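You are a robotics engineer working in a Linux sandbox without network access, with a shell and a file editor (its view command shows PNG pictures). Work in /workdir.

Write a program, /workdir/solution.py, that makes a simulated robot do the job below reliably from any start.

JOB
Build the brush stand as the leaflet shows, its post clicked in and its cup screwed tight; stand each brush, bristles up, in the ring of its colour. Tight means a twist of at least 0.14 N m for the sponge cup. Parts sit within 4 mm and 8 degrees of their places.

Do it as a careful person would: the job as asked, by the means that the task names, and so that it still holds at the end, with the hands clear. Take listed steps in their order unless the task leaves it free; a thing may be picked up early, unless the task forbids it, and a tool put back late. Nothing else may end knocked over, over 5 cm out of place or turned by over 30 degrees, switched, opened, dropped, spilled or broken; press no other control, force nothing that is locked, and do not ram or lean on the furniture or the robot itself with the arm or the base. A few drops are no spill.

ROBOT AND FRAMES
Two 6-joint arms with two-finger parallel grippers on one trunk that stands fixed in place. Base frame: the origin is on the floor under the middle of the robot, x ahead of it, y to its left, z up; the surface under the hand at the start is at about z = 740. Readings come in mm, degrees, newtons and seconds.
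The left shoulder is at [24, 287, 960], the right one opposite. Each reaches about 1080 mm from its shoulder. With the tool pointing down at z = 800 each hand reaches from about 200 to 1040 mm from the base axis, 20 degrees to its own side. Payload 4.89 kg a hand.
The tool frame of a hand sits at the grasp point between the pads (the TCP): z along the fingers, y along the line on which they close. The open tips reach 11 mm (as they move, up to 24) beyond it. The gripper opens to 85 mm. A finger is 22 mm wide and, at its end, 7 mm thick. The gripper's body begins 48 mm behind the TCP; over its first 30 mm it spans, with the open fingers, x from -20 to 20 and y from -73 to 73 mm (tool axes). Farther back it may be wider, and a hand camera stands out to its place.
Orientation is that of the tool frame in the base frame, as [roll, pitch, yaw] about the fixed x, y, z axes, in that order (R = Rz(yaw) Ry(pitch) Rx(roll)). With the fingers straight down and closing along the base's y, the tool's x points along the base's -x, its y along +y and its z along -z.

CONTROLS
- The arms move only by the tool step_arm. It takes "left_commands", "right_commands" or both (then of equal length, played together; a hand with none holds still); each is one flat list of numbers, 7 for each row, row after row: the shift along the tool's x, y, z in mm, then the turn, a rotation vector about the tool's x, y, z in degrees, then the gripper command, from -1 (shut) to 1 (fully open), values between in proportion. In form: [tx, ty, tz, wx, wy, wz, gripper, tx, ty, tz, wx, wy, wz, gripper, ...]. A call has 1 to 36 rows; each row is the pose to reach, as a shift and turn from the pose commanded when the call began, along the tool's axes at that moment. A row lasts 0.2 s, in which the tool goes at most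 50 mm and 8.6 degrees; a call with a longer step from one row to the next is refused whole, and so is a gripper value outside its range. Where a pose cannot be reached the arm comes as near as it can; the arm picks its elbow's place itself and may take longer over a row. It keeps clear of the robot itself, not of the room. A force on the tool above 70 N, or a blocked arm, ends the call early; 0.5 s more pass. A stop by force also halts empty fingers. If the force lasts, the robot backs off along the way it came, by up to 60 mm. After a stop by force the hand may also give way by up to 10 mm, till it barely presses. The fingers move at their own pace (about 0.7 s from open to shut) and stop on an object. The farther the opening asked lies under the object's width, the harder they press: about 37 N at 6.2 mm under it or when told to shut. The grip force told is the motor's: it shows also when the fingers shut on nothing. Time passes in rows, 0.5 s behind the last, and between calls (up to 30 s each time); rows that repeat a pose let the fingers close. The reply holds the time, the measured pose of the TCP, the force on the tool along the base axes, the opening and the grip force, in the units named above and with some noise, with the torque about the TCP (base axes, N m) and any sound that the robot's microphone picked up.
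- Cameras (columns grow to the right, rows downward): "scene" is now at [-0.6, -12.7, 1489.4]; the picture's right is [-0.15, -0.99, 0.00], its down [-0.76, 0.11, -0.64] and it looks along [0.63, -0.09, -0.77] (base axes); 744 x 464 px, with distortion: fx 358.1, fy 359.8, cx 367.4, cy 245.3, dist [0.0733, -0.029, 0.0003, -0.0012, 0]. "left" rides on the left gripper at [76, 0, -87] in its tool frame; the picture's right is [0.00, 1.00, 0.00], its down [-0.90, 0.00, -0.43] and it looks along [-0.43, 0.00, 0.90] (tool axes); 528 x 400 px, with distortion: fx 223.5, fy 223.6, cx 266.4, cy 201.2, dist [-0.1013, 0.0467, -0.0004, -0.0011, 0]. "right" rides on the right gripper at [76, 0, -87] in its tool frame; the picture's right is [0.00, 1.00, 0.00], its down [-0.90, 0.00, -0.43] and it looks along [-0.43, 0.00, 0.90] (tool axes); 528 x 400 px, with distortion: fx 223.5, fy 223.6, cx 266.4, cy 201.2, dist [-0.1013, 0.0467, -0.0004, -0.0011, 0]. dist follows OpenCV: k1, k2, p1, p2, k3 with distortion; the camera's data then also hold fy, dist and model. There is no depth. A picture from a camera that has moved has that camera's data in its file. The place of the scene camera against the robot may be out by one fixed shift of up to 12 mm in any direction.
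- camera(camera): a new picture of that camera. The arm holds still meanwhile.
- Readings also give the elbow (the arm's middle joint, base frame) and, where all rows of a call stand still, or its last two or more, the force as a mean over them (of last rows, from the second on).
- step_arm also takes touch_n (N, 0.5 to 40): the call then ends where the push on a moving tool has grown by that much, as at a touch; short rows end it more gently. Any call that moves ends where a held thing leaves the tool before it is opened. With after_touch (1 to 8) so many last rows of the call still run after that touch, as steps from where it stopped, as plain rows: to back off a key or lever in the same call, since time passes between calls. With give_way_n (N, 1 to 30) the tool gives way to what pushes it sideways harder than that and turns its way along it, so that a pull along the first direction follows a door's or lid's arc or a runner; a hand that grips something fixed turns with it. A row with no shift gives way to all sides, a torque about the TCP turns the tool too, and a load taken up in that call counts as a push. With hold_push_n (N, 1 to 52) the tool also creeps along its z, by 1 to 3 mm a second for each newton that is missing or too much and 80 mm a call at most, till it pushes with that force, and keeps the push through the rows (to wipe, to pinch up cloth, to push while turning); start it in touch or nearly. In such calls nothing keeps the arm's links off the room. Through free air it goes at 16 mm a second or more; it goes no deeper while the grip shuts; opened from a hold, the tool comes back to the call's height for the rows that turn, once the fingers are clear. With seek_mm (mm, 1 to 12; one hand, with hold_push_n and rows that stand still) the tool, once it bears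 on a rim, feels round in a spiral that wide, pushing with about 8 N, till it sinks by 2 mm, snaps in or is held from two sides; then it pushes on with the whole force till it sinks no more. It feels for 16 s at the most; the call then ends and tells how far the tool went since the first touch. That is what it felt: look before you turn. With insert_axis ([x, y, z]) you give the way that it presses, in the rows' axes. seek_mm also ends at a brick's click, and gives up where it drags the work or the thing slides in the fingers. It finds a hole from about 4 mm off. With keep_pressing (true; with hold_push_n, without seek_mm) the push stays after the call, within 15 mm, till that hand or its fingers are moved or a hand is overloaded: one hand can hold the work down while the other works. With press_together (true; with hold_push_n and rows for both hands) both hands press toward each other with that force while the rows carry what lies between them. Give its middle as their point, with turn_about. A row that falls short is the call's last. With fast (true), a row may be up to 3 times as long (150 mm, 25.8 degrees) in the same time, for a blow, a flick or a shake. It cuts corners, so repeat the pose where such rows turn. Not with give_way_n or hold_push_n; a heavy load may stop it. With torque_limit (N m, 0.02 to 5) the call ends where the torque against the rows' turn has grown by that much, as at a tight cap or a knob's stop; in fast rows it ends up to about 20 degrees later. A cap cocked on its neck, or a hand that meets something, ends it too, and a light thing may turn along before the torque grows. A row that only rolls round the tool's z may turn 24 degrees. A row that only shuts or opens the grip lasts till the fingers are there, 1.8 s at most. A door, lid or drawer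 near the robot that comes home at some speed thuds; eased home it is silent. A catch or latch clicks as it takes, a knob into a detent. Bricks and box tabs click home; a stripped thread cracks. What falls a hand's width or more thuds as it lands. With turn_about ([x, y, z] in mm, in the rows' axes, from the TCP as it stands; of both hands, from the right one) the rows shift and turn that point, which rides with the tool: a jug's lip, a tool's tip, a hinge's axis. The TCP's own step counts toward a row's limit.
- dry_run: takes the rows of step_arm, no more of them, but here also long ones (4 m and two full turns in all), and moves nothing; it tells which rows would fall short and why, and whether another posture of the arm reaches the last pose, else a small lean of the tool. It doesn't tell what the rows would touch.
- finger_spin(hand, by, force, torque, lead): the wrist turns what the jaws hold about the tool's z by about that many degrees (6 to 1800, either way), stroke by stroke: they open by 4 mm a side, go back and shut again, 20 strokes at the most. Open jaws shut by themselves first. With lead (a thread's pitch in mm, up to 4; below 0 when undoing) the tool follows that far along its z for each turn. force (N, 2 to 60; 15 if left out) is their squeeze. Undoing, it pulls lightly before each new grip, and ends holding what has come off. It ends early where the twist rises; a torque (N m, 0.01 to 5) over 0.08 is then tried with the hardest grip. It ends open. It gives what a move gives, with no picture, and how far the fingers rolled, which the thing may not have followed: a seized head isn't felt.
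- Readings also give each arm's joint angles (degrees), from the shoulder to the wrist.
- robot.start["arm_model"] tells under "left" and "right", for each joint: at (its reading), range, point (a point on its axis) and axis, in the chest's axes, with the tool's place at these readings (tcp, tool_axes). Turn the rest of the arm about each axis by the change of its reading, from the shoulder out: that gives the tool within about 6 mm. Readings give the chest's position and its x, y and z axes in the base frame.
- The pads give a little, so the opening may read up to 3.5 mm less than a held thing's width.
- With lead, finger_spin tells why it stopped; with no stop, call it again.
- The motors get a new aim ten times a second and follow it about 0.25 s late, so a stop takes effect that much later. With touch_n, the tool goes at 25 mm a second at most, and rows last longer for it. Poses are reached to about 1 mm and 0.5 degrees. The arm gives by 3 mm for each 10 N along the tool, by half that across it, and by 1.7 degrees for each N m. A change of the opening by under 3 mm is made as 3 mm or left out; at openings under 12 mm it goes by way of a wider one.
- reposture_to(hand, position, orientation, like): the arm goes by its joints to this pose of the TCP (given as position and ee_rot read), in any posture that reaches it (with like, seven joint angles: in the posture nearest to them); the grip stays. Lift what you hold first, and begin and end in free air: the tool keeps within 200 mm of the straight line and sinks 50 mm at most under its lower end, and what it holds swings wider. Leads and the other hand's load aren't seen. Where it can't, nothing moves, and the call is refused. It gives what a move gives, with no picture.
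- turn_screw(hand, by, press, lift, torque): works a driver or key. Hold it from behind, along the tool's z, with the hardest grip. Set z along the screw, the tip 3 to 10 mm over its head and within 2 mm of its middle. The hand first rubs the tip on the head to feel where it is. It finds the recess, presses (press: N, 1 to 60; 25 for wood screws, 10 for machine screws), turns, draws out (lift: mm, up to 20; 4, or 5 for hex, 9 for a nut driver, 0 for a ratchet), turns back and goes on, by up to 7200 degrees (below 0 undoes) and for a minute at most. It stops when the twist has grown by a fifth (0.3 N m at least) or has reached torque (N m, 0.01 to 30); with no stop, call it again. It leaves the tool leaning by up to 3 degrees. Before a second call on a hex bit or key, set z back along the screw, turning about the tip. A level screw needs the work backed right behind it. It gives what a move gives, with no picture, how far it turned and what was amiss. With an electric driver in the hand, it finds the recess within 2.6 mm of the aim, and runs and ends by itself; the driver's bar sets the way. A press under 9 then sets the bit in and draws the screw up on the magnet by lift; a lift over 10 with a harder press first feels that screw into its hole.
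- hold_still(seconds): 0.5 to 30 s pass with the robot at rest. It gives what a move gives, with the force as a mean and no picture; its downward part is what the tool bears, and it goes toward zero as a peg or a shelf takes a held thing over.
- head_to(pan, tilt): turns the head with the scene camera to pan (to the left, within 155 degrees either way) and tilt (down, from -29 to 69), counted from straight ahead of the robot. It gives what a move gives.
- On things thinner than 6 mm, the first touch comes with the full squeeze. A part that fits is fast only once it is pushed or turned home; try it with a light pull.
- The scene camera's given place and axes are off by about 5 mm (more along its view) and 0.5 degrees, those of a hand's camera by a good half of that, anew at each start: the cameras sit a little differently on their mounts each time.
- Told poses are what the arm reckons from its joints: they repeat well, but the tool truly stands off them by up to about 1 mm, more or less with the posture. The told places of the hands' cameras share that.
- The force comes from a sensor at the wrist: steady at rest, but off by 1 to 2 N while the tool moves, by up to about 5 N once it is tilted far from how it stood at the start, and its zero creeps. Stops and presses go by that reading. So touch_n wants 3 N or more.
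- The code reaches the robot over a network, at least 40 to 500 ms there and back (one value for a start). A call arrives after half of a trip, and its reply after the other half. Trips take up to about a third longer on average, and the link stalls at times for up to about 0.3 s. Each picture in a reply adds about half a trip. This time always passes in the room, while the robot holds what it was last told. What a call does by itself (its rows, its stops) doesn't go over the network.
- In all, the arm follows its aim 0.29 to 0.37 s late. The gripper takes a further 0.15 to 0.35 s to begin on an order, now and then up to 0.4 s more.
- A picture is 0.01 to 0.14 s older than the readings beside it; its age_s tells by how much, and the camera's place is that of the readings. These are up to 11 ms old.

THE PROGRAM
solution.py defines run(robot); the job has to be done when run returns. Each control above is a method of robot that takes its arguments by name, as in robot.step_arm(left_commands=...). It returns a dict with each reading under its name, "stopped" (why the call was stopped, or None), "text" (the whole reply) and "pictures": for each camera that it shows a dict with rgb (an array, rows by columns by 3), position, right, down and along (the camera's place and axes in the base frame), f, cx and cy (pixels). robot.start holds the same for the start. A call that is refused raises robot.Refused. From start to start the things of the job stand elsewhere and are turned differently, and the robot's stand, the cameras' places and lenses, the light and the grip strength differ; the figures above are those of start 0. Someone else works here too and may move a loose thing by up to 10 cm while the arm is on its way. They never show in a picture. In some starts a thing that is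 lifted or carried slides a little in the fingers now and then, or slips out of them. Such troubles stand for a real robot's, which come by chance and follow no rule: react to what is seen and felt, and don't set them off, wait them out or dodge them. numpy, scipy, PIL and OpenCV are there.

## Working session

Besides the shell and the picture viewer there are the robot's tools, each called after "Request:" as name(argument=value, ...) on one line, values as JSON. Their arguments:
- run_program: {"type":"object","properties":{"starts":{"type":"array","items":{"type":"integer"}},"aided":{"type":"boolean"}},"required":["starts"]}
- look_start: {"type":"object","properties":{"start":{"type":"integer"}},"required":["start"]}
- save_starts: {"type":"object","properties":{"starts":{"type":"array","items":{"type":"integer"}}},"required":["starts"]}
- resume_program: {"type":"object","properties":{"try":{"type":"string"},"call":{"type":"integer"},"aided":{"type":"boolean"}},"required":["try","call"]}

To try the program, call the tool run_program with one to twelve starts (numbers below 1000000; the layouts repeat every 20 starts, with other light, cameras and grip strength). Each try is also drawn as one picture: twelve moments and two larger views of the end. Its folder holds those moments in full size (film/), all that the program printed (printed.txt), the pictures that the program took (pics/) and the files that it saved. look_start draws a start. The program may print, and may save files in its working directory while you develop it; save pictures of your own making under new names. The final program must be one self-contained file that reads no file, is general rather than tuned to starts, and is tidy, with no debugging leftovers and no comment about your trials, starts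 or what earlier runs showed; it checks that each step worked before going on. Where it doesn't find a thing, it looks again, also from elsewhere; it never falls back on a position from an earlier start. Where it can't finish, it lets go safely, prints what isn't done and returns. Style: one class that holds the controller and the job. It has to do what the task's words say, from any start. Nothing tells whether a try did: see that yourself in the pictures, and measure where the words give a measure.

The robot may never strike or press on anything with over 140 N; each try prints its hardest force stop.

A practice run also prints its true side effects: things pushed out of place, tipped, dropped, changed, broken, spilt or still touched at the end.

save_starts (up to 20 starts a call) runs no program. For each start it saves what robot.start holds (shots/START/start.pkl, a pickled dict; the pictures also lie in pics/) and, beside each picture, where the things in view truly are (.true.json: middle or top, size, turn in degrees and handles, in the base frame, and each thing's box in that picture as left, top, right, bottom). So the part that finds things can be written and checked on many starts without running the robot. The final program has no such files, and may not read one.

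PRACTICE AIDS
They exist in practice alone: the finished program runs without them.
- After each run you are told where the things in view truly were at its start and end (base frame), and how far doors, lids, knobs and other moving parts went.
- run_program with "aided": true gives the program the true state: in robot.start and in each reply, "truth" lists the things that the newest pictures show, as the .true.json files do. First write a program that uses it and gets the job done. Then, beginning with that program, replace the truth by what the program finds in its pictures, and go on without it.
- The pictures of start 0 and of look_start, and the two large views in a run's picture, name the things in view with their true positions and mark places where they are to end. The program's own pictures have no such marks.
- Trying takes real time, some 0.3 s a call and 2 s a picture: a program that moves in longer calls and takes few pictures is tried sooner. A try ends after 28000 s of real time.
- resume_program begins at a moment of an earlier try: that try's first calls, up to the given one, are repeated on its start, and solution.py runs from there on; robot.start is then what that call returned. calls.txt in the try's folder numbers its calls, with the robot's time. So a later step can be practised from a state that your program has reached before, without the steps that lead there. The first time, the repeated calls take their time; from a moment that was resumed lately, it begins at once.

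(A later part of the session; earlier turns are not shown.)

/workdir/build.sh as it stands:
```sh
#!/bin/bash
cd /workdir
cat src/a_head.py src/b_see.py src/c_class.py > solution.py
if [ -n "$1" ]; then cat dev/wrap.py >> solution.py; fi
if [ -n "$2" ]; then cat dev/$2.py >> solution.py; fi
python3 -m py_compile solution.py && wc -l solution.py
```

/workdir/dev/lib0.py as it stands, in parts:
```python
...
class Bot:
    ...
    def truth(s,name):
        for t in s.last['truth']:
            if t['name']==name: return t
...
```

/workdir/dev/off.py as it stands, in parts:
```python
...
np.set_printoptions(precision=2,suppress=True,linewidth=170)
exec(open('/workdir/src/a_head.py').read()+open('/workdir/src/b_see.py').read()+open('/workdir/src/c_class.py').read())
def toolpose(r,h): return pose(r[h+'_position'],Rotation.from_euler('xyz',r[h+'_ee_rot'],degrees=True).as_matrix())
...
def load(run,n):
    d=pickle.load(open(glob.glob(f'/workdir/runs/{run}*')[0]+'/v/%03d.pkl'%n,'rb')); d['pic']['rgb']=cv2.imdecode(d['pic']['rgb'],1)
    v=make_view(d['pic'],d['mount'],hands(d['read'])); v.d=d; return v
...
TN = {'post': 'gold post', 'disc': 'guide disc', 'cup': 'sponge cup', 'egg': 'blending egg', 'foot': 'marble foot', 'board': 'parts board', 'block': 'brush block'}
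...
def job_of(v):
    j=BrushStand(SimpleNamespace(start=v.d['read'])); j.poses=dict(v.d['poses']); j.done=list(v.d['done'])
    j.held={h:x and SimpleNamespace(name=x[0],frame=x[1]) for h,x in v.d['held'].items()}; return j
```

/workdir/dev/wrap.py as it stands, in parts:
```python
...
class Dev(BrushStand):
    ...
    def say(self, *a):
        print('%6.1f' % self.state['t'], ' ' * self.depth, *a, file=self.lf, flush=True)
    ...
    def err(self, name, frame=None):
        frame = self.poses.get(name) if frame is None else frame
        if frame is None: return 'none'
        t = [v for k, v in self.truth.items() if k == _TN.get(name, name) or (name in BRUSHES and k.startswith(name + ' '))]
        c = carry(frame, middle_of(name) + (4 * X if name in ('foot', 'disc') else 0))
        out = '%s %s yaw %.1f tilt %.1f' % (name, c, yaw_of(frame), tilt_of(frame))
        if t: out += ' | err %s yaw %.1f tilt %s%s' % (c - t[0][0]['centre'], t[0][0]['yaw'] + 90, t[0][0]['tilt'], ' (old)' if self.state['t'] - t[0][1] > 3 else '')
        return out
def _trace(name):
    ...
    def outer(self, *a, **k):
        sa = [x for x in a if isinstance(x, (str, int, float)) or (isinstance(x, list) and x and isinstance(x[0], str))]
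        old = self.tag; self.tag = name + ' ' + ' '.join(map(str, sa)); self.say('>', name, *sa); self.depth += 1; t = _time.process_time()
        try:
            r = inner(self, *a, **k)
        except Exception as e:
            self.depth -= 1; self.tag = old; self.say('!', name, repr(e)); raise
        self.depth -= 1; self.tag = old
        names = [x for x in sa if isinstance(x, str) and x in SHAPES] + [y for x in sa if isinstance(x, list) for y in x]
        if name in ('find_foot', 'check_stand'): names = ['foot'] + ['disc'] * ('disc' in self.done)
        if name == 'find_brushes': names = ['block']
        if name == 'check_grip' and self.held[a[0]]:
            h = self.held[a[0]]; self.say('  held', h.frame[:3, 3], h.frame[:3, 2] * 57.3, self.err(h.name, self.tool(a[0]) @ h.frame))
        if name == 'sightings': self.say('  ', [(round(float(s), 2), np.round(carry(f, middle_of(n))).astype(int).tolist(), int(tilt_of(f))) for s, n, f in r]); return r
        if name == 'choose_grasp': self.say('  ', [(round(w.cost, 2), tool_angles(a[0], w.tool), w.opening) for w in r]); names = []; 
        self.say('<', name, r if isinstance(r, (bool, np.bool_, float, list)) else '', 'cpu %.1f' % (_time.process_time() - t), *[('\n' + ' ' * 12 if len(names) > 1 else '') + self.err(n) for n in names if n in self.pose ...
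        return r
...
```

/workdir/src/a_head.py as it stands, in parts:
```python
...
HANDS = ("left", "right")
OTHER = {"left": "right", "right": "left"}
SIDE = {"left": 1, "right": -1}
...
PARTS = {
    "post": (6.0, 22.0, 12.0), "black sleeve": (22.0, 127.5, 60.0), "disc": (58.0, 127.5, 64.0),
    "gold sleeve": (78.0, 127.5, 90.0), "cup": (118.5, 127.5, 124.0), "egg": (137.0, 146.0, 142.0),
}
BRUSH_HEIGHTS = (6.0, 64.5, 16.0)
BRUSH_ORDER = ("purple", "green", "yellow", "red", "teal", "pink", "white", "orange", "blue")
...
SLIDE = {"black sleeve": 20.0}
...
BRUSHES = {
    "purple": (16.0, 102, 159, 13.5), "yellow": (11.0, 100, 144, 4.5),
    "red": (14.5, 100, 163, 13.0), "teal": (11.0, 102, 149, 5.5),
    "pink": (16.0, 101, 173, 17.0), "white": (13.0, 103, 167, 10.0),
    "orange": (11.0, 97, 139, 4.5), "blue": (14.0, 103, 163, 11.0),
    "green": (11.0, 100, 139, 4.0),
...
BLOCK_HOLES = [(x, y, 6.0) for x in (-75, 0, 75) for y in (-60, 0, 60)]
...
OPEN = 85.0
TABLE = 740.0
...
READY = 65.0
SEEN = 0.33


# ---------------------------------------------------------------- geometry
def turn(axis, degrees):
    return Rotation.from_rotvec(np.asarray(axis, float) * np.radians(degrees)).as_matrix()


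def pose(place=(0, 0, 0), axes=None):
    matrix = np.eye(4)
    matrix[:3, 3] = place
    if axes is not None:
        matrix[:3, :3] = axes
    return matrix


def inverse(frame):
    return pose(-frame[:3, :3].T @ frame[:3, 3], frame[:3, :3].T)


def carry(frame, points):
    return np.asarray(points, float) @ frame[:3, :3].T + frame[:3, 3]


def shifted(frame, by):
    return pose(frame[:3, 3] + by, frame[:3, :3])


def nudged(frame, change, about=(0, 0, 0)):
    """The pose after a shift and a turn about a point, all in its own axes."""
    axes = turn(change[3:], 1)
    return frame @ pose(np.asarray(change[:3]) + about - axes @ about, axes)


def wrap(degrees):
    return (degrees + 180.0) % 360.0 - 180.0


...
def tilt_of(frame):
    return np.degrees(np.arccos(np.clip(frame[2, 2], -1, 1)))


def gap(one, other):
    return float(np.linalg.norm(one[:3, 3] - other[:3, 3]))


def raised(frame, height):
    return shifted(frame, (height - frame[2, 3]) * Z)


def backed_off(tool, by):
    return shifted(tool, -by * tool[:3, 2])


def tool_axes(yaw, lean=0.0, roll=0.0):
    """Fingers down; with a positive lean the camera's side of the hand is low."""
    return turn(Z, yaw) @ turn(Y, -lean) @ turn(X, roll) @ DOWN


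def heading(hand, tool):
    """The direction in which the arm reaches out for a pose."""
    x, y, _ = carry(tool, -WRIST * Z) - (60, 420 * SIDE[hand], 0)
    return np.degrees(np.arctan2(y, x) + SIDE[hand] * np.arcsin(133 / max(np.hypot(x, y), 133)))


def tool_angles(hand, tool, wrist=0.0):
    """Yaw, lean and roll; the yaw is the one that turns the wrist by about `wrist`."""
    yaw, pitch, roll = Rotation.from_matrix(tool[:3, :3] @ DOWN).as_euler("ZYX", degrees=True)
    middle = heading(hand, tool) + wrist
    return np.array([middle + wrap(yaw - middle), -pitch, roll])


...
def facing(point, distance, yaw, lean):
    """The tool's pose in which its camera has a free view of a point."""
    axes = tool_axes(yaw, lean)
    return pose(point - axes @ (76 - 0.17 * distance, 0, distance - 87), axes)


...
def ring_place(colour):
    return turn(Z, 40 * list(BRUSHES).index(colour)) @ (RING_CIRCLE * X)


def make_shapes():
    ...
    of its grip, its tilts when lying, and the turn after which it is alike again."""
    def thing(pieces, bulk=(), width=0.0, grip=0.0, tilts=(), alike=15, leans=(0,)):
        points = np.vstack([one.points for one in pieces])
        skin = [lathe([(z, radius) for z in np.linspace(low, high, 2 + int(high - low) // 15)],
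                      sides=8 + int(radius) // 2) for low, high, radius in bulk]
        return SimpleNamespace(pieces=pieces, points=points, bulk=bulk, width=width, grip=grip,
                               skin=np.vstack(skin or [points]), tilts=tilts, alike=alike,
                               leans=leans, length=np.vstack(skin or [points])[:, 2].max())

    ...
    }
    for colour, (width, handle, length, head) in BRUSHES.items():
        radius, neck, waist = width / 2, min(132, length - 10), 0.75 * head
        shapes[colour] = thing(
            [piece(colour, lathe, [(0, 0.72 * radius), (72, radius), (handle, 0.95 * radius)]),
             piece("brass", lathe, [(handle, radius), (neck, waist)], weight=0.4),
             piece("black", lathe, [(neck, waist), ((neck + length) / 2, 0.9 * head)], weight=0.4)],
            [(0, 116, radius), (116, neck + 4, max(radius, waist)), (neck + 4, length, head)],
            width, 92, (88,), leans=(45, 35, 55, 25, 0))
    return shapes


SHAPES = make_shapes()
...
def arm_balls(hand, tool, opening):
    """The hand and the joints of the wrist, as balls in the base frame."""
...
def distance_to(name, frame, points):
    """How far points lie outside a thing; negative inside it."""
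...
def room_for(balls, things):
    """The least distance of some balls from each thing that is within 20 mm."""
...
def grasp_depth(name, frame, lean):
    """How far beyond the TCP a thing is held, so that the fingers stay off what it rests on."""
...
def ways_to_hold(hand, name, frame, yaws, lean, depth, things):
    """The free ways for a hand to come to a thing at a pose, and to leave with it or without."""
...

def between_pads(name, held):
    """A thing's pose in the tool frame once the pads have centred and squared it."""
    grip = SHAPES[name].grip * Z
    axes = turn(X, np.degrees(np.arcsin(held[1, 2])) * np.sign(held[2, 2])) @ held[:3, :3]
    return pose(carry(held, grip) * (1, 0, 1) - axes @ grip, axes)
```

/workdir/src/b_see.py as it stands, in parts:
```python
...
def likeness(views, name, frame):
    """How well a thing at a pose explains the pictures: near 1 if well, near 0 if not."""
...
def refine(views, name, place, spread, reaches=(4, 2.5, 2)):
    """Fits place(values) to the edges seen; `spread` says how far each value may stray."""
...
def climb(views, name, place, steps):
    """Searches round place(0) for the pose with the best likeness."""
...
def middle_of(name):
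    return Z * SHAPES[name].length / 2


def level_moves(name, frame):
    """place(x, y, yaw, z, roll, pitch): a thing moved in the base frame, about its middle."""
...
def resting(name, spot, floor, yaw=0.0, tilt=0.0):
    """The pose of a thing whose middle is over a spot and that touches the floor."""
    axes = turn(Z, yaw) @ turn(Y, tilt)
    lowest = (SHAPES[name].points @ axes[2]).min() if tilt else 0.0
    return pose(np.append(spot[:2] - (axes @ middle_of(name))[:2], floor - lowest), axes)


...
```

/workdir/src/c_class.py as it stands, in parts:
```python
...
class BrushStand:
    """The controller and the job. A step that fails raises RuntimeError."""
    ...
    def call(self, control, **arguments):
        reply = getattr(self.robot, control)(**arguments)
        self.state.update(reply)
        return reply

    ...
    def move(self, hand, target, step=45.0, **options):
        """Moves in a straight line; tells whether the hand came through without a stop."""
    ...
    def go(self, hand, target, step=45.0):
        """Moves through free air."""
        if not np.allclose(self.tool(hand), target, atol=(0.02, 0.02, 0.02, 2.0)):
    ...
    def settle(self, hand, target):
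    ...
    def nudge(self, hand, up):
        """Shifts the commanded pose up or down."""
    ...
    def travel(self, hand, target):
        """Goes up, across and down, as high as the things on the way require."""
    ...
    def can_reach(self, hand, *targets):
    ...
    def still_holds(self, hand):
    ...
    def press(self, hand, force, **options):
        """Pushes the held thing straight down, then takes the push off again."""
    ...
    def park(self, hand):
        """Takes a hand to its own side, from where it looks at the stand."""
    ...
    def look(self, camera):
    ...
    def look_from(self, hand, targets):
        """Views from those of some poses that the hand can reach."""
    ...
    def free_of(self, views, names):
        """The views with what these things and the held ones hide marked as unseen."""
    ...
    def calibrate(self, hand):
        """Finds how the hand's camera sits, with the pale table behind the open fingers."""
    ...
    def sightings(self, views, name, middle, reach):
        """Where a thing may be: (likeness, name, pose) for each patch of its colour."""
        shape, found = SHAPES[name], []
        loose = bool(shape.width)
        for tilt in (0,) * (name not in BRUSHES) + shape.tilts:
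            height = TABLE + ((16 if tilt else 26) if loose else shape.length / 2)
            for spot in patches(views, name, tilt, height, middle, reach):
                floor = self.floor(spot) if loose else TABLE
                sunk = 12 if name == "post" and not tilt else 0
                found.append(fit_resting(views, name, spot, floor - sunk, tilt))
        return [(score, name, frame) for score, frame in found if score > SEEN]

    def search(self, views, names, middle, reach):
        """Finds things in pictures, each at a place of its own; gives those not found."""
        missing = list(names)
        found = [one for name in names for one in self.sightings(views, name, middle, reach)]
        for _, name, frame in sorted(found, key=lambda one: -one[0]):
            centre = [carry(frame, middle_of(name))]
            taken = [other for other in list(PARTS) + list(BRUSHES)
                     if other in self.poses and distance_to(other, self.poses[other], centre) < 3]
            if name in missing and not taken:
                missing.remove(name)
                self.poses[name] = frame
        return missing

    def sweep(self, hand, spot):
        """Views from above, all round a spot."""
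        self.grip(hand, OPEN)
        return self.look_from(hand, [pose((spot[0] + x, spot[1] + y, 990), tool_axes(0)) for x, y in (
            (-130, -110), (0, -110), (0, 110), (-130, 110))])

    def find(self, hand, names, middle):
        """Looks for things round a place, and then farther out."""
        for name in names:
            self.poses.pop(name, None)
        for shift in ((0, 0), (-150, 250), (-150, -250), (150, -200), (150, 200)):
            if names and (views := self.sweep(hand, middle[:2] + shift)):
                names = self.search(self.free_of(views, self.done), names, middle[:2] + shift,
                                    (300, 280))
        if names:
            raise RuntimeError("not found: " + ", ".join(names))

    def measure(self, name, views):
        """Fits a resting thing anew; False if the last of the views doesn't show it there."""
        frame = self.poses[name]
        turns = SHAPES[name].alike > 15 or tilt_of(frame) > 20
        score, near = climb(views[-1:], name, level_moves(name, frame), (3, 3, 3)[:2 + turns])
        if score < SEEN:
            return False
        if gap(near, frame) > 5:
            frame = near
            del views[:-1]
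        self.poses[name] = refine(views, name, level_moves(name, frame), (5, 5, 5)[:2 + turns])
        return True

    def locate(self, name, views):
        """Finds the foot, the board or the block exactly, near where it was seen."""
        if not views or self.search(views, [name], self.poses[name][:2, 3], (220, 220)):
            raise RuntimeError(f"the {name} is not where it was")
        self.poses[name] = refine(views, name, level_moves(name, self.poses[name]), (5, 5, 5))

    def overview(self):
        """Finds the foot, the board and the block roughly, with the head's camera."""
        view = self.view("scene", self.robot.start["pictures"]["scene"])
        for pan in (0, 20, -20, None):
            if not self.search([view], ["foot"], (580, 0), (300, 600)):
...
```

```bash
cd /workdir && python3 - <<'E'
import re
a=open('src/a_head.py').read()
a=a.replace('''def between_pads(name, held):
    """A thing's pose in the tool frame once the pads have centred and squared it."""
    grip = SHAPES[name].grip * Z
    axes = turn(X, np.degrees(np.arcsin(held[1, 2])) * np.sign(held[2, 2])) @ held[:3, :3]
    return pose(carry(held, grip) * (1, 0, 1) - axes @ grip, axes)
''','''def between_pads(name, held):
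    """A thing's pose in the tool frame once the pads have centred and squared it."""
    grip = SHAPES[name].grip * Z
    axes = turn(X, np.degrees(np.arctan(held[1, 2] / held[2, 2]))) @ held[:3, :3]
    if name == "post":
        axes = axes @ turn(Z, -np.degrees(np.arctan(axes[1, 0] / axes[1, 1])))
    return pose(carry(held, grip) * (1, 0, 1) - axes @ grip, axes)
''')
a=a.replace('''SEEN = 0.33
''','''SEEN = 0.3
LYING_LEANS = (45, 55, 35, 65, -55, -65)
''')
open('src/a_head.py','w').write(a)
c=open('src/c_class.py').read()
i=c.index('    def sweep(')
c=c[:i]+'''    def sweep(self, hand, spot):
        """Views from above, all round a spot."""
        self.openings[hand] = OPEN
        corners = ((-130, -110), (0, -110), (0, 110), (-130, 110))
        return self.look_from(hand, [pose((spot[0] + x, spot[1] + y, 990), tool_axes(0))
                                     for x, y in corners])

    def study(self, hand, name):
        """Looks at a loose thing from close by; False if it isn't near where it was seen."""
        centre = carry(self.poses[name], middle_of(name))
        self.openings[hand] = OPEN
        views = self.look_from(hand, [facing(centre, 215, yaw, 15) for yaw in (-60, 0, 60)])
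        del self.poses[name]
        views = self.free_of(views, self.done)
        if not views or self.search(views, [name], centre, (70, 70)):
            return False
        frame = self.poses[name]
        spread = (5, 5, 8, 1, 5, 5) if tilt_of(frame) > 20 else (5, 5, 3)
        self.poses[name] = refine(views, name, level_moves(name, frame), spread)
        return True

    def find(self, hand, name, middle):
        """Looks for a loose thing round a place, and then farther out."""
        self.poses.pop(name, None)
        for shift in ((0, 0), (-150, -200), (-150, 200), (150, -200), (150, 200)):
            spot = middle[:2] + shift
            views = self.free_of(self.sweep(hand, spot), self.done)
            found = self.sightings(views, name, spot, (300, 280)) if views else []
            for _, _, self.poses[name] in found[:3]:
                if self.study(hand, name):
                    return
        raise RuntimeError(f"the {name} was not found")

    def measure(self, name, views):
        """Fits a resting thing anew; False if the last of the views doesn't show it there."""
        frame = self.poses[name]
        turns = SHAPES[name].alike == 360 or tilt_of(frame) > 20
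        score, near = climb(views[-1:], name, level_moves(name, frame), (3, 3, 3)[:2 + turns])
        if score < SHAPES[name].seen:
            return False
        if gap(near, frame) > 5:
            frame = near
            del views[:-1]
        self.poses[name] = refine(views, name, level_moves(name, frame), (5, 5, 5)[:2 + turns])
        return True

    def locate(self, name, views):
        """Finds the foot, the board or the block exactly, near where it was seen."""
        if not views or self.search(views, [name], self.poses[name][:2, 3], (220, 220)):
            raise RuntimeError(f"the {name} is not where it was")
        self.poses[name] = refine(views, name, level_moves(name, self.poses[name]), (5, 5, 5))

    def overview(self):
        """Finds the foot, the board and the block roughly, with the head's camera."""
        view = self.view("scene", self.robot.start["pictures"]["scene"])
        for pan in (0, 20, -20, None):
            if not self.search([view], ["foot"], (580, 0), (300, 600)):
                if not self.search([view], ["board", "block"], self.poses["foot"][:2, 3], (230, 450)):
                    return
            if pan is None:
                raise RuntimeError("the foot, the board or the block is not in view")
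            for hand in HANDS:
                self.go(hand, pose((450, SIDE[hand] * 560, 1080), tool_axes(0)))
            self.call("head_to", pan=pan, tilt=50)
            view = self.look("scene")

    def find_foot(self, hand):
        top = carry(self.poses["foot"], 22 * Z)
        self.locate("foot", self.look_from(hand, [facing(top, 290, yaw, 10) for yaw in (-40, 20)]))

    def find_brushes(self, hand):
        """Finds the block, and which brush stands in which of its holes."""
        top = carry(self.poses["block"], 60 * Z)
        views = self.look_from(hand, [facing(top, 300, yaw, 25) for yaw in (-20, 35, 80)])
        self.locate("block", views)
        holes = [pose(hole) for hole in carry(self.poses["block"], BLOCK_HOLES)]
        names = [name for name in BRUSHES if name not in self.done]
        scores = np.array([[likeness(views, name, hole) for hole in holes] for name in names])
        for name, hole in zip(names, linear_sum_assignment(-scores)[1]):
            self.poses[name] = holes[hole]

    def find_parts(self, hand):
        middle = self.poses["board"][:3, 3]
        views = self.sweep(hand, middle)
        self.locate("board", views)
        if self.search(views, ["disc"], middle, (200, 180)):
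            self.find(hand, "disc", middle)
        names = [name for name in PARTS if name != "disc"]
        for name in self.search(self.free_of(views, ["disc"]), names, middle, (300, 280)):
            self.find(hand, name, middle)

    def survey(self):
        for hand in HANDS:
            self.calibrate(hand)
        self.overview()
        self.poses["leaflet"] = pose(self.poses["foot"][:3, 3] + 160 * X, turn(Y, 35))
        self.park("left")
        self.find_brushes("right")
        self.park("right")
        self.find_foot("left")
        self.poses["leaflet"] = self.poses["foot"] @ pose(168 * X, turn(Y, 35))
        self.find_parts("left")

    def check_stand(self, hand):
        """Measures where the stand is now, by its disc once that is on."""
        name = "disc" if "disc" in self.done else "foot"
        others = [other for other in self.done if other != name]
        before = self.poses[name]
        hidden = self.held[hand] and self.held[hand].name == "disc"
        views = self.free_of([self.look(OTHER[hand] if hidden else hand)], others)
        if not self.measure(name, views):
            raise RuntimeError("the stand is not where it was")
        if hidden and gap(before, self.poses[name]) < 6:
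            self.poses[name] = before
        for other in {"foot", *others} - {name}:
            self.poses[other] = self.poses[name] @ inverse(before) @ self.poses[other]

    def check_grip(self, hand):
        """Measures how the held thing sits between the fingers."""
        held, tool = self.held[hand], self.tool(hand)
        grip = carry(held.frame, SHAPES[held.name].grip * Z)

        def place(values):
            x, z, pitch = values
            return tool @ nudged(pose(grip), np.array([x, 0, z, 0, pitch, 0])) @ shifted(held.frame, -grip)

        views = [self.look(hand)]
        self.look(OTHER[hand])
        score, near = climb(views, held.name, place, (2, 2, 2))
        self.fit = inverse(tool) @ refine(views, held.name, place, (1, 1, 1)), inverse(tool) @ near, score, likeness(views, held.name, tool @ held.frame)

    # Handling

    def seat(self, name):
        """Where a thing belongs."""
        if name in BRUSHES:
            return raised(self.poses["disc"] @ pose(ring_place(name)), TABLE + BRUSH_HEIGHTS[0])
        return raised(self.poses["foot"], TABLE + PARTS[name][0])

    def choose_grasp(self, hand, name, target):
        """The best pair of ways to take a thing and to set it down at a target."""
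        shape, frame, pairs = SHAPES[name], self.poses[name], []
        lying = tilt_of(frame) > 20
        every = range(0, 360, 180 if name == "post" else 15)
        frames = [frame]
        if lying and "sleeve" in name:
            frames.append(frame @ pose(shape.length * Z, turn(X, 180)))
        for frame in frames:
            for rank, lean in enumerate(LYING_LEANS if lying else shape.leans):
                depth = grasp_depth(name, frame, lean)
                yaws = [0 if lean > 0 else 180] if lying else every
                takes = ways_to_hold(hand, name, frame, yaws, lean, depth, self.poses)
                puts = takes and ways_to_hold(hand, name, target, every, lean, depth, self.poses)
                pairs += [(take.cost + put.cost + 0.04 * rank, take, put) for take in takes
                          for put in puts if (put.yaw - take.yaw) % shape.alike == 0]
        for _, *ways in sorted(pairs, key=lambda pair: pair[0]):
            for way in ways:
                if way.in_reach is None:
                    way.in_reach = self.can_reach(hand, shifted(way.tool, 150 * Z),
                                                  backed_off(way.tool, READY), way.tool)
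            if all(way.in_reach for way in ways):
                return ways
        raise RuntimeError(f"there is no free way to take the {name}")

    def pick(self, hand, name, target):
        """Takes a thing, looking at it on the way in."""
        take, put = self.choose_grasp(hand, name, target)
        self.poses[name] = take.tool @ inverse(take.grasp)
        self.openings[hand] = take.opening
        self.travel(hand, backed_off(take.tool, READY))
        views = []
        for back in (30, 0, None):
            views.append(self.look(hand))
            if not self.measure(name, views):
                raise RuntimeError(f"the {name} is not where it was")
            tool = self.poses[name] @ take.grasp
            if gap(tool, take.tool) > 7:
                raise RuntimeError(f"the {name} has moved")
            if back is not None and not self.move(hand, backed_off(tool, back), 8, touch_n=5):
                raise RuntimeError(f"something is in the way to the {name}")
        self.settle(hand, tool)
        origin = self.poses[name]
        self.held[hand] = SimpleNamespace(
            name=name, frame=between_pads(name, inverse(self.tool(hand)) @ origin), origin=origin,
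            spin=pose(axes=turn(Z, put.yaw - take.yaw)), opening=put.opening)
        del self.poses[name]
        self.grip(hand, 31 if name == "egg" else 0)

    def holding_at(self, hand, target, up=0.0):
        """The tool's pose that brings the held thing to a target, or that much over it."""
        held = self.held[hand]
        return shifted(target, up * Z) @ held.spin @ inverse(held.frame)

    def height(self, hand):
        """How high the held thing's underside is over the table."""
        return (self.tool(hand) @ self.held[hand].frame)[2, 3] - TABLE

    def lower(self, hand, height):
        """Lowers the held thing to a height, or until it touches."""
        self.move(hand, shifted(self.tool(hand), (height - self.height(hand)) * Z), 5, touch_n=4)

    def insert(self, hand, name):
        """Brings the held thing over its place and down into it."""
        seat, entry, limit = PARTS.get(name, BRUSH_HEIGHTS)
        goal = seat + SLIDE.get(name, -3.0)
        for _ in range(3):
            self.travel(hand, self.holding_at(hand, self.seat(name), entry - seat + 25))
            self.check_stand(hand)
            self.check_grip(hand)
            over = self.holding_at(hand, self.seat(name), entry - seat + 5)
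            self.go(hand, over, 15)
            self.settle(hand, over)
            self.lower(hand, goal)
            if self.height(hand) > limit:
                self.press(hand, 8, seek_mm=5)
                self.lower(hand, goal)
            if self.height(hand) <= limit:
                return
        raise RuntimeError(f"the {name} does not go in")

    def click(self, hand):
        """Presses the post home and tries it with a light pull."""
        for force in (20, 30):
            self.press(hand, force)
            slack = self.call("hold_still", seconds=0.5)[hand + "_contact_force"][2]
            self.nudge(hand, 2.0)
            taut = self.call("hold_still", seconds=0.5)[hand + "_contact_force"][2]
            self.nudge(hand, -1.5)
            if taut < min(slack, 0.0) - 3:
                return
        raise RuntimeError("the post does not click in")

    def screw(self, hand):
        """Spins the cup down its thread until it is tight; the fingers end open."""
        for _ in range(5):
            reply = self.call("finger_spin", hand=hand, by=720, force=15, torque=0.2, lead=0.8)
            if "rose to the torque" in (reply["stopped"] or ""):
                return
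        raise RuntimeError("the cup does not get tight")

    def release(self, hand, place):
        """Lets go of the held thing at a place and backs away from it."""
        held, self.held[hand] = self.held[hand], None
        self.poses[held.name] = place
        self.grip(hand, held.opening)
        self.go(hand, backed_off(self.tool(hand), READY), 20)

    def put_down(self, hand, place):
        self.travel(hand, self.holding_at(hand, place, 20))
        self.lower(hand, place[2, 3] - TABLE - 3)
        self.release(hand, place)

    def free_spot(self):
        """The emptiest place on the board."""
        spots = carry(self.poses["board"], [(x, y, 16) for x in (-70, 0, 70) for y in (-40, 40)])
        room = np.min([distance_to(name, self.poses[name], spots) for name in PARTS], 0)
        return pose(spots[room.argmax()])

    def in_place(self, hand, name):
        views = [self.look(hand)]
        seat = self.seat(name)
        self.score = likeness(views, name, seat)
        return self.score > SHAPES[name].seen

    def install(self, hand, name):
        """Takes one thing to its place on the stand."""
        if name in PARTS:
            last = self.poses[name][:3, 3]
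            if not self.study(hand, name):
                self.find(hand, name, last)
        if name == "cup" and tilt_of(self.poses[name]) > 20:
            spot = self.free_spot()
            self.pick(hand, name, spot)
            self.put_down(hand, spot)
        self.pick(hand, name, shifted(self.seat(name), SLIDE.get(name, 0.0) * Z))
        self.insert(hand, name)
        if name == "post":
            self.click(hand)
        if name == "cup":
            self.screw(hand)
        self.release(hand, self.seat(name))
        if not self.in_place(hand, name):
            raise RuntimeError(f"the {name} is not seen in its place")
        self.done.append(name)
        self.check_stand(hand)

    def recover(self, hand, name):
        """Gets the hand empty and clear after a step has failed."""
        held = self.held[hand]
        if held and self.still_holds(hand):
            held.spin = np.eye(4)
            self.put_down(hand, held.origin)
        elif held:
            self.held[hand] = None
            self.go(hand, shifted(self.tool(hand), 60 * Z))
            self.find(hand, name, self.tool(hand)[:3, 3])
        else:
            self.go(hand, backed_off(self.tool(hand), READY), 20)

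    def run(self):
        self.survey()
        for hand, names in (("left", PARTS), ("right", BRUSH_ORDER)):
            for name in names:
                for attempt in range(3):
                    try:
                        self.install(hand, name)
                        break
                    except RuntimeError as trouble:
                        print(f"{trouble}; trying again")
                        self.recover(hand, name)
                else:
                    raise RuntimeError(name)
            self.park(hand)


def run(robot):
    BrushStand(robot).run()
'''
c=c.replace('''        return [(score, name, frame) for score, frame in found if score > SEEN]
''','''        things = [other for other in (*PARTS, *BRUSHES) if other in self.poses]
        return [(score, name, frame) for score, frame in sorted(found, key=lambda one: -one[0])
                if score > shape.seen and self.unclaimed(name, frame)]

    def unclaimed(self, name, frame):
        """Whether no other loose thing is known to be where this one would be."""
        centre = [carry(frame, middle_of(name))]
        return all(distance_to(other, self.poses[other], centre) > 3
                   for other in (*PARTS, *BRUSHES) if other in self.poses and SHAPES[name].width)
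''').replace('''        things = [other for other in (*PARTS, *BRUSHES) if other in self.poses]
''','')
c=c.replace('''            centre = [carry(frame, middle_of(name))]
            taken = [other for other in list(PARTS) + list(BRUSHES)
                     if other in self.poses and distance_to(other, self.poses[other], centre) < 3]
            if name in missing and not taken:
''','''            if name in missing and self.unclaimed(name, frame):
''')
open('src/c_class.py','w').write(c)
a=open('src/a_head.py').read()
a=a.replace("tilts=(), alike=15, leans=(0,)):","tilts=(), alike=15, leans=(0,), seen=0.3):").replace("leans=leans, length","leans=leans, seen=seen, length").replace("leans=(45, 35, 55, 25, 0))","leans=(45, 35, 55, 25, 0), seen=0.15)").replace("SEEN = 0.3\n","")
open('src/a_head.py','w').write(a)
w=open('dev/wrap.py').read()
w=w.replace("self.err(h.name, self.tool(a[0]) @ h.frame))","self.err(h.name, self.tool(a[0]) @ h.frame)); [self.say('  fit ', f[:3, 3], f[:3, 2] * 57.3, self.err(h.name, self.tool(a[0]) @ f)) for f in self.fit[:2]]; self.say('  scores %.2f %.2f' % self.fit[2:])")
w=w.replace("        if name == 'sightings':","        if name == 'in_place': self.say('  score %.2f' % self.score)\n        if name == 'sightings':")
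open('dev/wrap.py','w').write(w)
E
python3 - <<'E'
exec(open('/workdir/dev/off.py').read())
# between_pads check
for name,lean in (('post',0),('post',45),('purple',45),('disc',0),('egg',-55)):
    g=backed_off(pose(SHAPES[name].grip*Z,tool_axes(180,lean)),10)
    h=nudged(inverse(g),np.array([1,1,0,2,0,3.]),SHAPES[name].grip*Z)
    b=between_pads(name,h); print(name,lean,b[1,:3],carry(b,SHAPES[name].grip*Z))
v=load('011_start17',16); j=job_of(v)
T=pickle.load(open('/workdir/runs/011_start17/truth.pkl','rb'))
for n in PARTS:
    t=T[TN.get(n,n)][0]; j.poses[n]=resting(n,np.array(t['centre']),t['foot_top_z'][0],0 if t['tilt']<5 else 190,t['tilt'])
j.can_reach=lambda *a:True
for hand,names in (('left',PARTS),('right',BRUSH_ORDER)):
  for n in names:
    t=time.time()
    try:
        ws=j.choose_grasp(hand,n,shifted(j.seat(n),SLIDE.get(n,0)*Z)); print(n,[(round(w.cost,2),tool_angles(hand,w.tool),w.opening) for w in ws],round(time.time()-t,1))
    except RuntimeError as e: print(n,e)
    j.poses[n]=j.seat(n); j.done.append(n)
E
```

```text
post 0 [ 0. -1. -0.] [ 1.  0. 10.]
post 45 [-0. -1.  0.] [0.71 0.   9.29]
purple 45 [-0.09 -1.    0.  ] [0.71 0.   9.29]
disc 0 [-0.05 -1.   -0.  ] [ 1.  0. 10.]
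egg -55 [-0. -1. -0.] [ 0.57  0.   10.82]
post [(np.float64(0.03), array([ 0., -0.,  0.]), 38), (np.float64(0.03), array([-0.04, -0.  ,  0.  ]), 38)] 0.0
black sleeve [(np.float64(0.03), array([-30.,  -0.,   0.]), 51), (np.float64(0.4), array([-30.04,  -0.  ,   0.  ]), 51)] 0.6
disc [(np.float64(0.21), array([-0., -0.,  0.]), 56), (np.float64(0.29), array([-0.04, -0.  ,  0.  ]), 56)] 0.6
gold sleeve [(np.float64(0.03), array([ 0., -0.,  0.]), 51), (np.float64(0.14), array([-30.04,  -0.  ,   0.  ]), 51)] 0.6
cup [(np.float64(0.03), array([15., -0.,  0.]), 65), (np.float64(0.02), array([-30.04,  -0.  ,   0.  ]), 65)] 0.6
egg there is no free way to take the egg
purple [(np.float64(0.08), array([90., 45.,  0.]), 40.0), (np.float64(0.09), array([119.96,  45.  ,   0.  ]), 40.0)] 1.6
green [(np.float64(0.13), array([75., 35.,  0.]), 35.0), (np.float64(0.37), array([134.96,  35.  ,   0.  ]), 23.0)] 1.4
yellow [(np.float64(0.03), array([15., 45.,  0.]), 35.0), (np.float64(0.11), array([-75.04,  45.  ,   0.  ]), 35.0)] 1.8
red [(np.float64(0.23), array([75., 45., -0.]), 38.5), (np.float64(0.09), array([-45.04,  45.  ,  -0.  ]), 38.5)] 1.6
teal [(np.float64(0.04), array([ 0., 45.,  0.]), 35.0), (np.float64(0.07), array([-0.04, 45.  , -0.  ]), 35.0)] 2.2
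pink [(np.float64(0.69), array([-15.,  55.,   0.]), 28.0), (np.float64(0.05), array([44.96, 55.  ,  0.  ]), 40.0)] 0.9
white [(np.float64(0.03), array([ 0., 45.,  0.]), 37.0), (np.float64(0.12), array([74.96, 45.  , -0.  ]), 37.0)] 1.8
orange [(np.float64(0.02), array([15., 45.,  0.]), 35.0), (np.float64(0.09), array([104.96,  45.  ,   0.  ]), 35.0)] 2.2
blue [(np.float64(0.03), array([ 0., 45.,  0.]), 38.0), (np.float64(0.27), array([89.96, 45.  ,  0.  ]), 26.0)] 1.9
```

```bash
cd /workdir && cat > dev/t6.py <<'E'
exec(open('/workdir/dev/off.py').read())
v=load('011_start17',16); j=job_of(v)
T=pickle.load(open('/workdir/runs/011_start17/truth.pkl','rb'))
n='egg'; t=T[TN.get(n,n)][0]; print(t)
fr=resting(n,np.array(t['centre']),t['foot_top_z'][0],190,t['tilt'])
for lean in LYING_LEANS:
    d=grasp_depth(n,fr,lean); tool=backed_off(fr@pose(SHAPES[n].grip*Z,tool_axes(0 if lean>0 else 180,lean)),d)
    print(lean,round(d,1),tool[:3,3],tool_angles('left',tool),heading('left',tool),{k:room_for(arm_balls('left',tool,51),{k:j.poses[k]})[-1].round(1) for k in('table','board')},room_for(arm_balls('left',tool,51),{n:fr})[-1], len(ways_to_hold('left',n,j.seat(n),range(0,360,15),lean,d,{**j.poses,'cup':j.seat('cup')})))
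E
python3 dev/t6.py
```

```text
{'name': 'blending egg', 'centre': [295.0, 208.0, 758.0], 'size': [39.0, 39.0, 54.0], 'yaw': 75.0, 'tilt': 98, 'foot_top_z': [729.0, 787.0]}
45 10.0 [288.11 206.79 753.81] [-170.  -53.    0.] -49.10558975221498 {'table': np.float64(-7.6), 'board': np.float64(19.9)} 6.000002693963353 20
55 10.1 [289.18 206.97 755.19] [-170.  -43.    0.] -42.54370335714653 {'table': np.float64(-7.7), 'board': np.float64(19.8)} 6.1318859788918445 18
35 10.0 [287.2  206.62 752.34] [-170.  -63.    0.] -54.65032884481634 {'table': np.float64(-7.0), 'board': np.float64(20.5)} 6.078155567592319 21
65 10.0 [290.61 207.23 756.18] [-170.  -33.    0.] -35.58212382308551 {'table': np.float64(-7.4), 'board': np.float64(20.1)} 6.043596253036732 15
-55 10.0 [289.26 206.99 755.11] [10. 43.  0.] -42.52750644769964 {'table': np.float64(-7.7), 'board': np.float64(19.7)} 6.141256126408848 23
-65 10.0 [290.61 207.23 756.18] [10. 33.  0.] -35.58212382308553 {'table': np.float64(-7.4), 'board': np.float64(20.1)} 6.043596253036732 23
```

```bash
cd /workdir && sed -i "s/t\['foot_top_z'\]\[0\],190/740,190/" dev/t6.py && python3 dev/t6.py && ./build.sh dev
```

```text
{'name': 'blending egg', 'centre': [295.0, 208.0, 758.0], 'size': [39.0, 39.0, 54.0], 'yaw': 75.0, 'tilt': 98, 'foot_top_z': [729.0, 787.0]}
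45 10.0 [288.11 206.79 764.81] [-170.  -53.    0.] -49.10558975221498 {'table': np.float64(3.4), 'board': np.float64(20.5)} 6.000002693963356 20
55 10.1 [289.18 206.97 766.19] [-170.  -43.    0.] -42.54370335714653 {'table': np.float64(3.3), 'board': np.float64(20.0)} 6.1318859788918445 18
35 10.0 [287.2  206.62 763.34] [-170.  -63.    0.] -54.65032884481634 {'table': np.float64(4.0), 'board': np.float64(21.9)} 6.078155567592319 21
65 10.0 [290.61 207.23 767.18] [-170.  -33.    0.] -35.58212382308551 {'table': np.float64(3.6), 'board': np.float64(20.1)} 6.0435962530367355 15
-55 10.0 [289.26 206.99 766.11] [10. 43.  0.] -42.52750644769964 {'table': np.float64(3.3), 'board': np.float64(19.9)} 6.141256126408848 23
-65 10.0 [290.61 207.23 767.18] [10. 33.  0.] -35.58212382308553 {'table': np.float64(3.6), 'board': np.float64(20.1)} 6.0435962530367355 23
1242 solution.py
```

Request:
run_program(starts=[0,1,8,17], aided=true)

```text
start 0: the program ran to its end; ended at 250 s after 172 calls; force stops 0; side effects: tidy low on the floor; picture: runs/012_start0/film.png
truly, at the start (base frame, mm): black sleeve middle [475.0, 265.0, 774.0], turned -143.0 degrees; guide disc middle [630.0, 183.0, 766.0], turned -90.0 degrees; gold sleeve middle [521.0, 113.0, 776.0], turned -90.0 degrees; blending egg middle [463.0, 113.0, 783.0], turned -90.0 degrees; pink powder brush middle [650.0, -292.0, 832.0], turned -86.0 degrees; teal crease brush middle [496.0, -242.0, 820.0], turned -86.0 degrees; red blush brush middle [571.0, -237.0, 828.0], turned -86.0 degrees; yellow shadow brush middle [504.0, -362.0, 818.0], turned -86.0 degrees; purple buffing brush middle [579.0, -357.0, 826.0], turned -86.0 degrees; green brow brush middle [575.0, -297.0, 816.0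], turned -86.0 degrees; blue contour brush middle [654.0, -352.0, 828.0], turned -86.0 degrees; orange smudge brush middle [500.0, -302.0, 816.0], turned -86.0 degrees; white highlight brush middle [645.0, -232.0, 830.0], turned -86.0 degrees; gold post middle [525.0, 261.0, 805.0], turned -90.0 degrees; sponge cup middle [495.0, 178.0, 769.0], turned -90.0 degrees; brush block middle [574.0, -297.0, 758.0], turned -86.0 degrees
truly, at the end (base frame, mm): guide disc middle [663.0, 93.0, 766.0], turned -110.0 degrees; gold sleeve middle [477.0, -194.0, 753.0], turned -55.0 degrees; blending egg middle [461.0, -54.0, 758.0], turned 64.0 degrees; pink powder brush middle [650.0, -292.0, 832.0], turned -86.0 degrees; teal crease brush middle [496.0, -242.0, 820.0], turned -86.0 degrees; red blush brush middle [571.0, -237.0, 828.0], turned -86.0 degrees; yellow shadow brush middle [504.0, -362.0, 818.0], turned -86.0 degrees; purple buffing brush middle [579.0, -357.0, 826.0], turned -86.0 degrees; green brow brush middle [575.0, -297.0, 816.0], turned -86.0 degrees; blue contour brush middle [654.0, -351.0, 828.0], turned -86.0 degrees; orange smudge brush middle [500.0, -302.0, 816.0], turned -86.0 degrees; white highlight brush middle [645.0, -232.0, 830.0], turned -86.0 degrees; gold post middle [526.0, 270.0, 820.0], turned -95.0 degrees; sponge cup middle [493.0, 22.0, 754.0], turned -1.0 degrees; brush block middle [574.0, -297.0, 758.0], turned -86.0 degrees; marble foot middle [530.0, 261.0, 765.0], turned -95.0 degrees
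the post does not click in; trying again
the post was not found; trying again
ion.py", line 1234, in _experiment
    def _experiment(job): job.run()
                          ~~~~~~~^^
  File "solution.py", line 1160, in run
    self.install(hand, name)
    ~~~~~~~~~~~~^^^^^^^^^^^^
  File "solution.py", line 1218, in outer
    r = inner(self, *a, **k)
  File "solution.py", line 1122, in install
    last = self.poses[name][:3, 3]
           ~~~~~~~~~~^^^^^^
KeyError: 'post'

real 217 cpu 18

start 1: the program ran to its end; ended at 348 s after 218 calls; force stops 0; side effects: none; picture: runs/012_start1/film.png
truly, at the start (base frame, mm): black sleeve middle [446.0, 270.0, 774.0], turned 137.0 degrees; guide disc middle [634.0, 233.0, 766.0], turned -91.0 degrees; gold sleeve middle [495.0, 239.0, 776.0], turned 170.0 degrees; blending egg middle [466.0, 167.0, 783.0], turned -91.0 degrees; pink powder brush middle [620.0, -222.0, 832.0], turned -85.0 degrees; teal crease brush middle [465.0, -175.0, 820.0], turned -85.0 degrees; red blush brush middle [540.0, -169.0, 828.0], turned -85.0 degrees; yellow shadow brush middle [475.0, -294.0, 818.0], turned -85.0 degrees; purple buffing brush middle [550.0, -288.0, 826.0], turned -85.0 degrees; green brow brush middle [545.0, -228.0, 816.0], turned -85.0 degrees; blue contour brush middle [625.0, -282.0, 828.0], turned -85.0 degrees; orange smudge brush middle [470.0, -235.0, 816.0], turned -85.0 degrees; white highlight brush middle [615.0, -162.0, 830.0], turned -85.0 degrees; gold post middle [531.0, 313.0, 805.0], turned -91.0 degrees; sponge cup middle [440.0, 365.0, 758.0], turned 44.0 degrees; parts board middle [582.0, 234.0, 748.0], turned -91.0 degrees
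truly, at the end (base frame, mm): black sleeve middle [450.0, 197.0, 774.0], turned 143.0 degrees; guide disc middle [638.0, 170.0, 766.0], turned -93.0 degrees; gold sleeve middle [499.0, 167.0, 776.0], turned 171.0 degrees; blending egg middle [466.0, 116.0, 783.0], turned -89.0 degrees; pink powder brush middle [620.0, -222.0, 832.0], turned -85.0 degrees; teal crease brush middle [465.0, -175.0, 820.0], turned -85.0 degrees; red blush brush middle [540.0, -169.0, 828.0], turned -85.0 degrees; yellow shadow brush middle [475.0, -294.0, 818.0], turned -85.0 degrees; purple buffing brush middle [550.0, -288.0, 826.0], turned -85.0 degrees; green brow brush middle [545.0, -228.0, 816.0], turned -85.0 degrees; blue contour brush middle [625.0, -282.0, 828.0], turned -85.0 degrees; orange smudge brush middle [470.0, -235.0, 816.0], turned -85.0 degrees; white highlight brush middle [615.0, -162.0, 830.0], turned -85.0 degrees; gold post middle [593.0, 338.0, 744.0], turned -86.0 degrees; sponge cup middle [440.0, 365.0, 758.0], turned 44.0 degrees; parts board middle [585.0, 191.0, 748.0], turned -93.0 degrees
the post does not go in; trying again
there is no free way to take the post; trying again
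the post was not found; trying again
Traceback (most recent call last):
  File "solution.py", line 1238, in run
    try: _experiment(job)
         ~~~~~~~~~~~^^^^^
  File "solution.py", line 1234, in _experiment
    def _experiment(job): job.run()
                          ~~~~~~~^^
  File "solution.py", line 1166, in run
    raise RuntimeError(name)
RuntimeError: post

real 228 cpu 21

start 8: the program ran to its end; ended at 134 s after 83 calls; force stops 0; side effects: tidy post is still touched; picture: runs/012_start8/film.png
truly, at the start (base frame, mm): black sleeve middle [505.0, 274.0, 753.0], turned 90.0 degrees; guide disc middle [741.0, 231.0, 766.0], turned 93.0 degrees; gold sleeve middle [546.0, 186.0, 776.0], turned 102.0 degrees; blending egg middle [565.0, 341.0, 783.0], turned 167.0 degrees; pink powder brush middle [745.0, -249.0, 832.0], turned -91.0 degrees; teal crease brush middle [595.0, -187.0, 820.0], turned -91.0 degrees; red blush brush middle [670.0, -188.0, 828.0], turned -91.0 degrees; yellow shadow brush middle [594.0, -307.0, 818.0], turned -91.0 degrees; purple buffing brush middle [669.0, -308.0, 826.0], turned -91.0 degrees; green brow brush middle [670.0, -248.0, 816.0], turned -91.0 degrees; blue contour brush middle [744.0, -309.0, 828.0], turned -91.0 degrees; orange smudge brush middle [595.0, -247.0, 816.0], turned -91.0 degrees; white highlight brush middle [745.0, -189.0, 830.0], turned -91.0 degrees; gold post middle [625.0, 341.0, 805.0], turned -92.0 degrees; sponge cup middle [603.0, 239.0, 769.0], turned -11.0 degrees; brush block middle [669.0, -248.0, 758.0], turned -91.0 degrees
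truly, at the end (base frame, mm): black sleeve middle [505.0, 274.0, 753.0], turned 90.0 degrees; guide disc middle [741.0, 231.0, 766.0], turned 93.0 degrees; gold sleeve middle [546.0, 186.0, 776.0], turned 101.0 degrees; blending egg middle [548.0, 367.0, 770.0], turned -152.0 degrees; pink powder brush middle [745.0, -249.0, 832.0], turned -91.0 degrees; teal crease brush middle [595.0, -187.0, 820.0], turned -91.0 degrees; red blush brush middle [670.0, -188.0, 828.0], turned -91.0 degrees; yellow shadow brush middle [594.0, -307.0, 818.0], turned -91.0 degrees; purple buffing brush middle [669.0, -308.0, 826.0], turned -91.0 degrees; green brow brush middle [670.0, -248.0, 816.0], turned -91.0 degrees; blue contour brush middle [744.0, -309.0, 828.0], turned -91.0 degrees; orange smudge brush middle [595.0, -247.0, 816.0], turned -91.0 degrees; white highlight brush middle [745.0, -189.0, 830.0], turned -91.0 degrees; gold post middle [618.0, 340.0, 840.0], turned -95.0 degrees; sponge cup middle [595.0, 232.0, 775.0], turned -3.0 degrees; marble foot middle [610.0, 341.0, 784.0], turned -95.0 degrees
the post does not click in; trying again
(self, *a, **k)
  File "solution.py", line 1103, in put_down
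    self.travel(hand, self.holding_at(hand, place, 20))
    ~~~~~~~~~~~^^^^^^^^^^^^^^^^^^^^^^^^^^^^^^^^^^^^^^^^
  File "solution.py", line 744, in travel
    self.go(hand, corner)
    ~~~~~~~^^^^^^^^^^^^^^
  File "solution.py", line 718, in go
    raise RuntimeError(f"the {hand} hand was held up")
RuntimeError: the left hand was held up

real 92 cpu 10

start 17: the program ran to its end; ended at 185 s after 152 calls; force stops 0; side effects: none; picture: runs/012_start17/film.png
truly, at the start (base frame, mm): black sleeve middle [416.0, 207.0, 774.0], turned 176.0 degrees; guide disc middle [528.0, 290.0, 766.0], turned -90.0 degrees; gold sleeve middle [406.0, 272.0, 776.0], turned -67.0 degrees; blending egg middle [295.0, 208.0, 758.0], turned 75.0 degrees; pink powder brush middle [553.0, -171.0, 832.0], turned -85.0 degrees; teal crease brush middle [398.0, -123.0, 820.0], turned -85.0 degrees; red blush brush middle [473.0, -117.0, 828.0], turned -85.0 degrees; yellow shadow brush middle [408.0, -243.0, 818.0], turned -85.0 degrees; purple buffing brush middle [483.0, -237.0, 826.0], turned -85.0 degrees; green brow brush middle [478.0, -177.0, 816.0], turned -85.0 degrees; blue contour brush middle [558.0, -231.0, 828.0], turned -85.0 degrees; orange smudge brush middle [403.0, -183.0, 816.0], turned -85.0 degrees; white highlight brush middle [548.0, -111.0, 830.0], turned -85.0 degrees; gold post middle [423.0, 368.0, 805.0], turned -90.0 degrees; sponge cup middle [342.0, 388.0, 769.0], turned 108.0 degrees; parts board middle [476.0, 290.0, 748.0], turned -90.0 degrees
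truly, at the end (base frame, mm): black sleeve middle [409.0, 209.0, 774.0], turned 174.0 degrees; guide disc middle [526.0, 287.0, 766.0], turned -93.0 degrees; gold sleeve middle [403.0, 270.0, 776.0], turned -68.0 degrees; blending egg middle [295.0, 208.0, 758.0], turned 75.0 degrees; pink powder brush middle [553.0, -171.0, 832.0], turned -85.0 degrees; teal crease brush middle [398.0, -123.0, 820.0], turned -85.0 degrees; red blush brush middle [473.0, -117.0, 828.0], turned -85.0 degrees; yellow shadow brush middle [408.0, -243.0, 818.0], turned -85.0 degrees; purple buffing brush middle [483.0, -237.0, 826.0], turned -85.0 degrees; green brow brush middle [478.0, -177.0, 816.0], turned -85.0 degrees; blue contour brush middle [558.0, -231.0, 828.0], turned -85.0 degrees; orange smudge brush middle [403.0, -183.0, 816.0], turned -85.0 degrees; white highlight brush middle [548.0, -111.0, 830.0], turned -85.0 degrees; gold post middle [424.0, 369.0, 827.0], turned -96.0 degrees; sponge cup middle [348.0, 465.0, 753.0], turned -142.0 degrees; brush block middle [478.0, -177.0, 758.0], turned -85.0 degrees
the post does not click in; trying again
the post was not found; trying again
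ion.py", line 1234, in _experiment
    def _experiment(job): job.run()
                          ~~~~~~~^^
  File "solution.py", line 1160, in run
    self.install(hand, name)
    ~~~~~~~~~~~~^^^^^^^^^^^^
  File "solution.py", line 1218, in outer
    r = inner(self, *a, **k)
  File "solution.py", line 1122, in install
    last = self.poses[name][:3, 3]
           ~~~~~~~~~~^^^^^^
KeyError: 'post'

real 141 cpu 17
```

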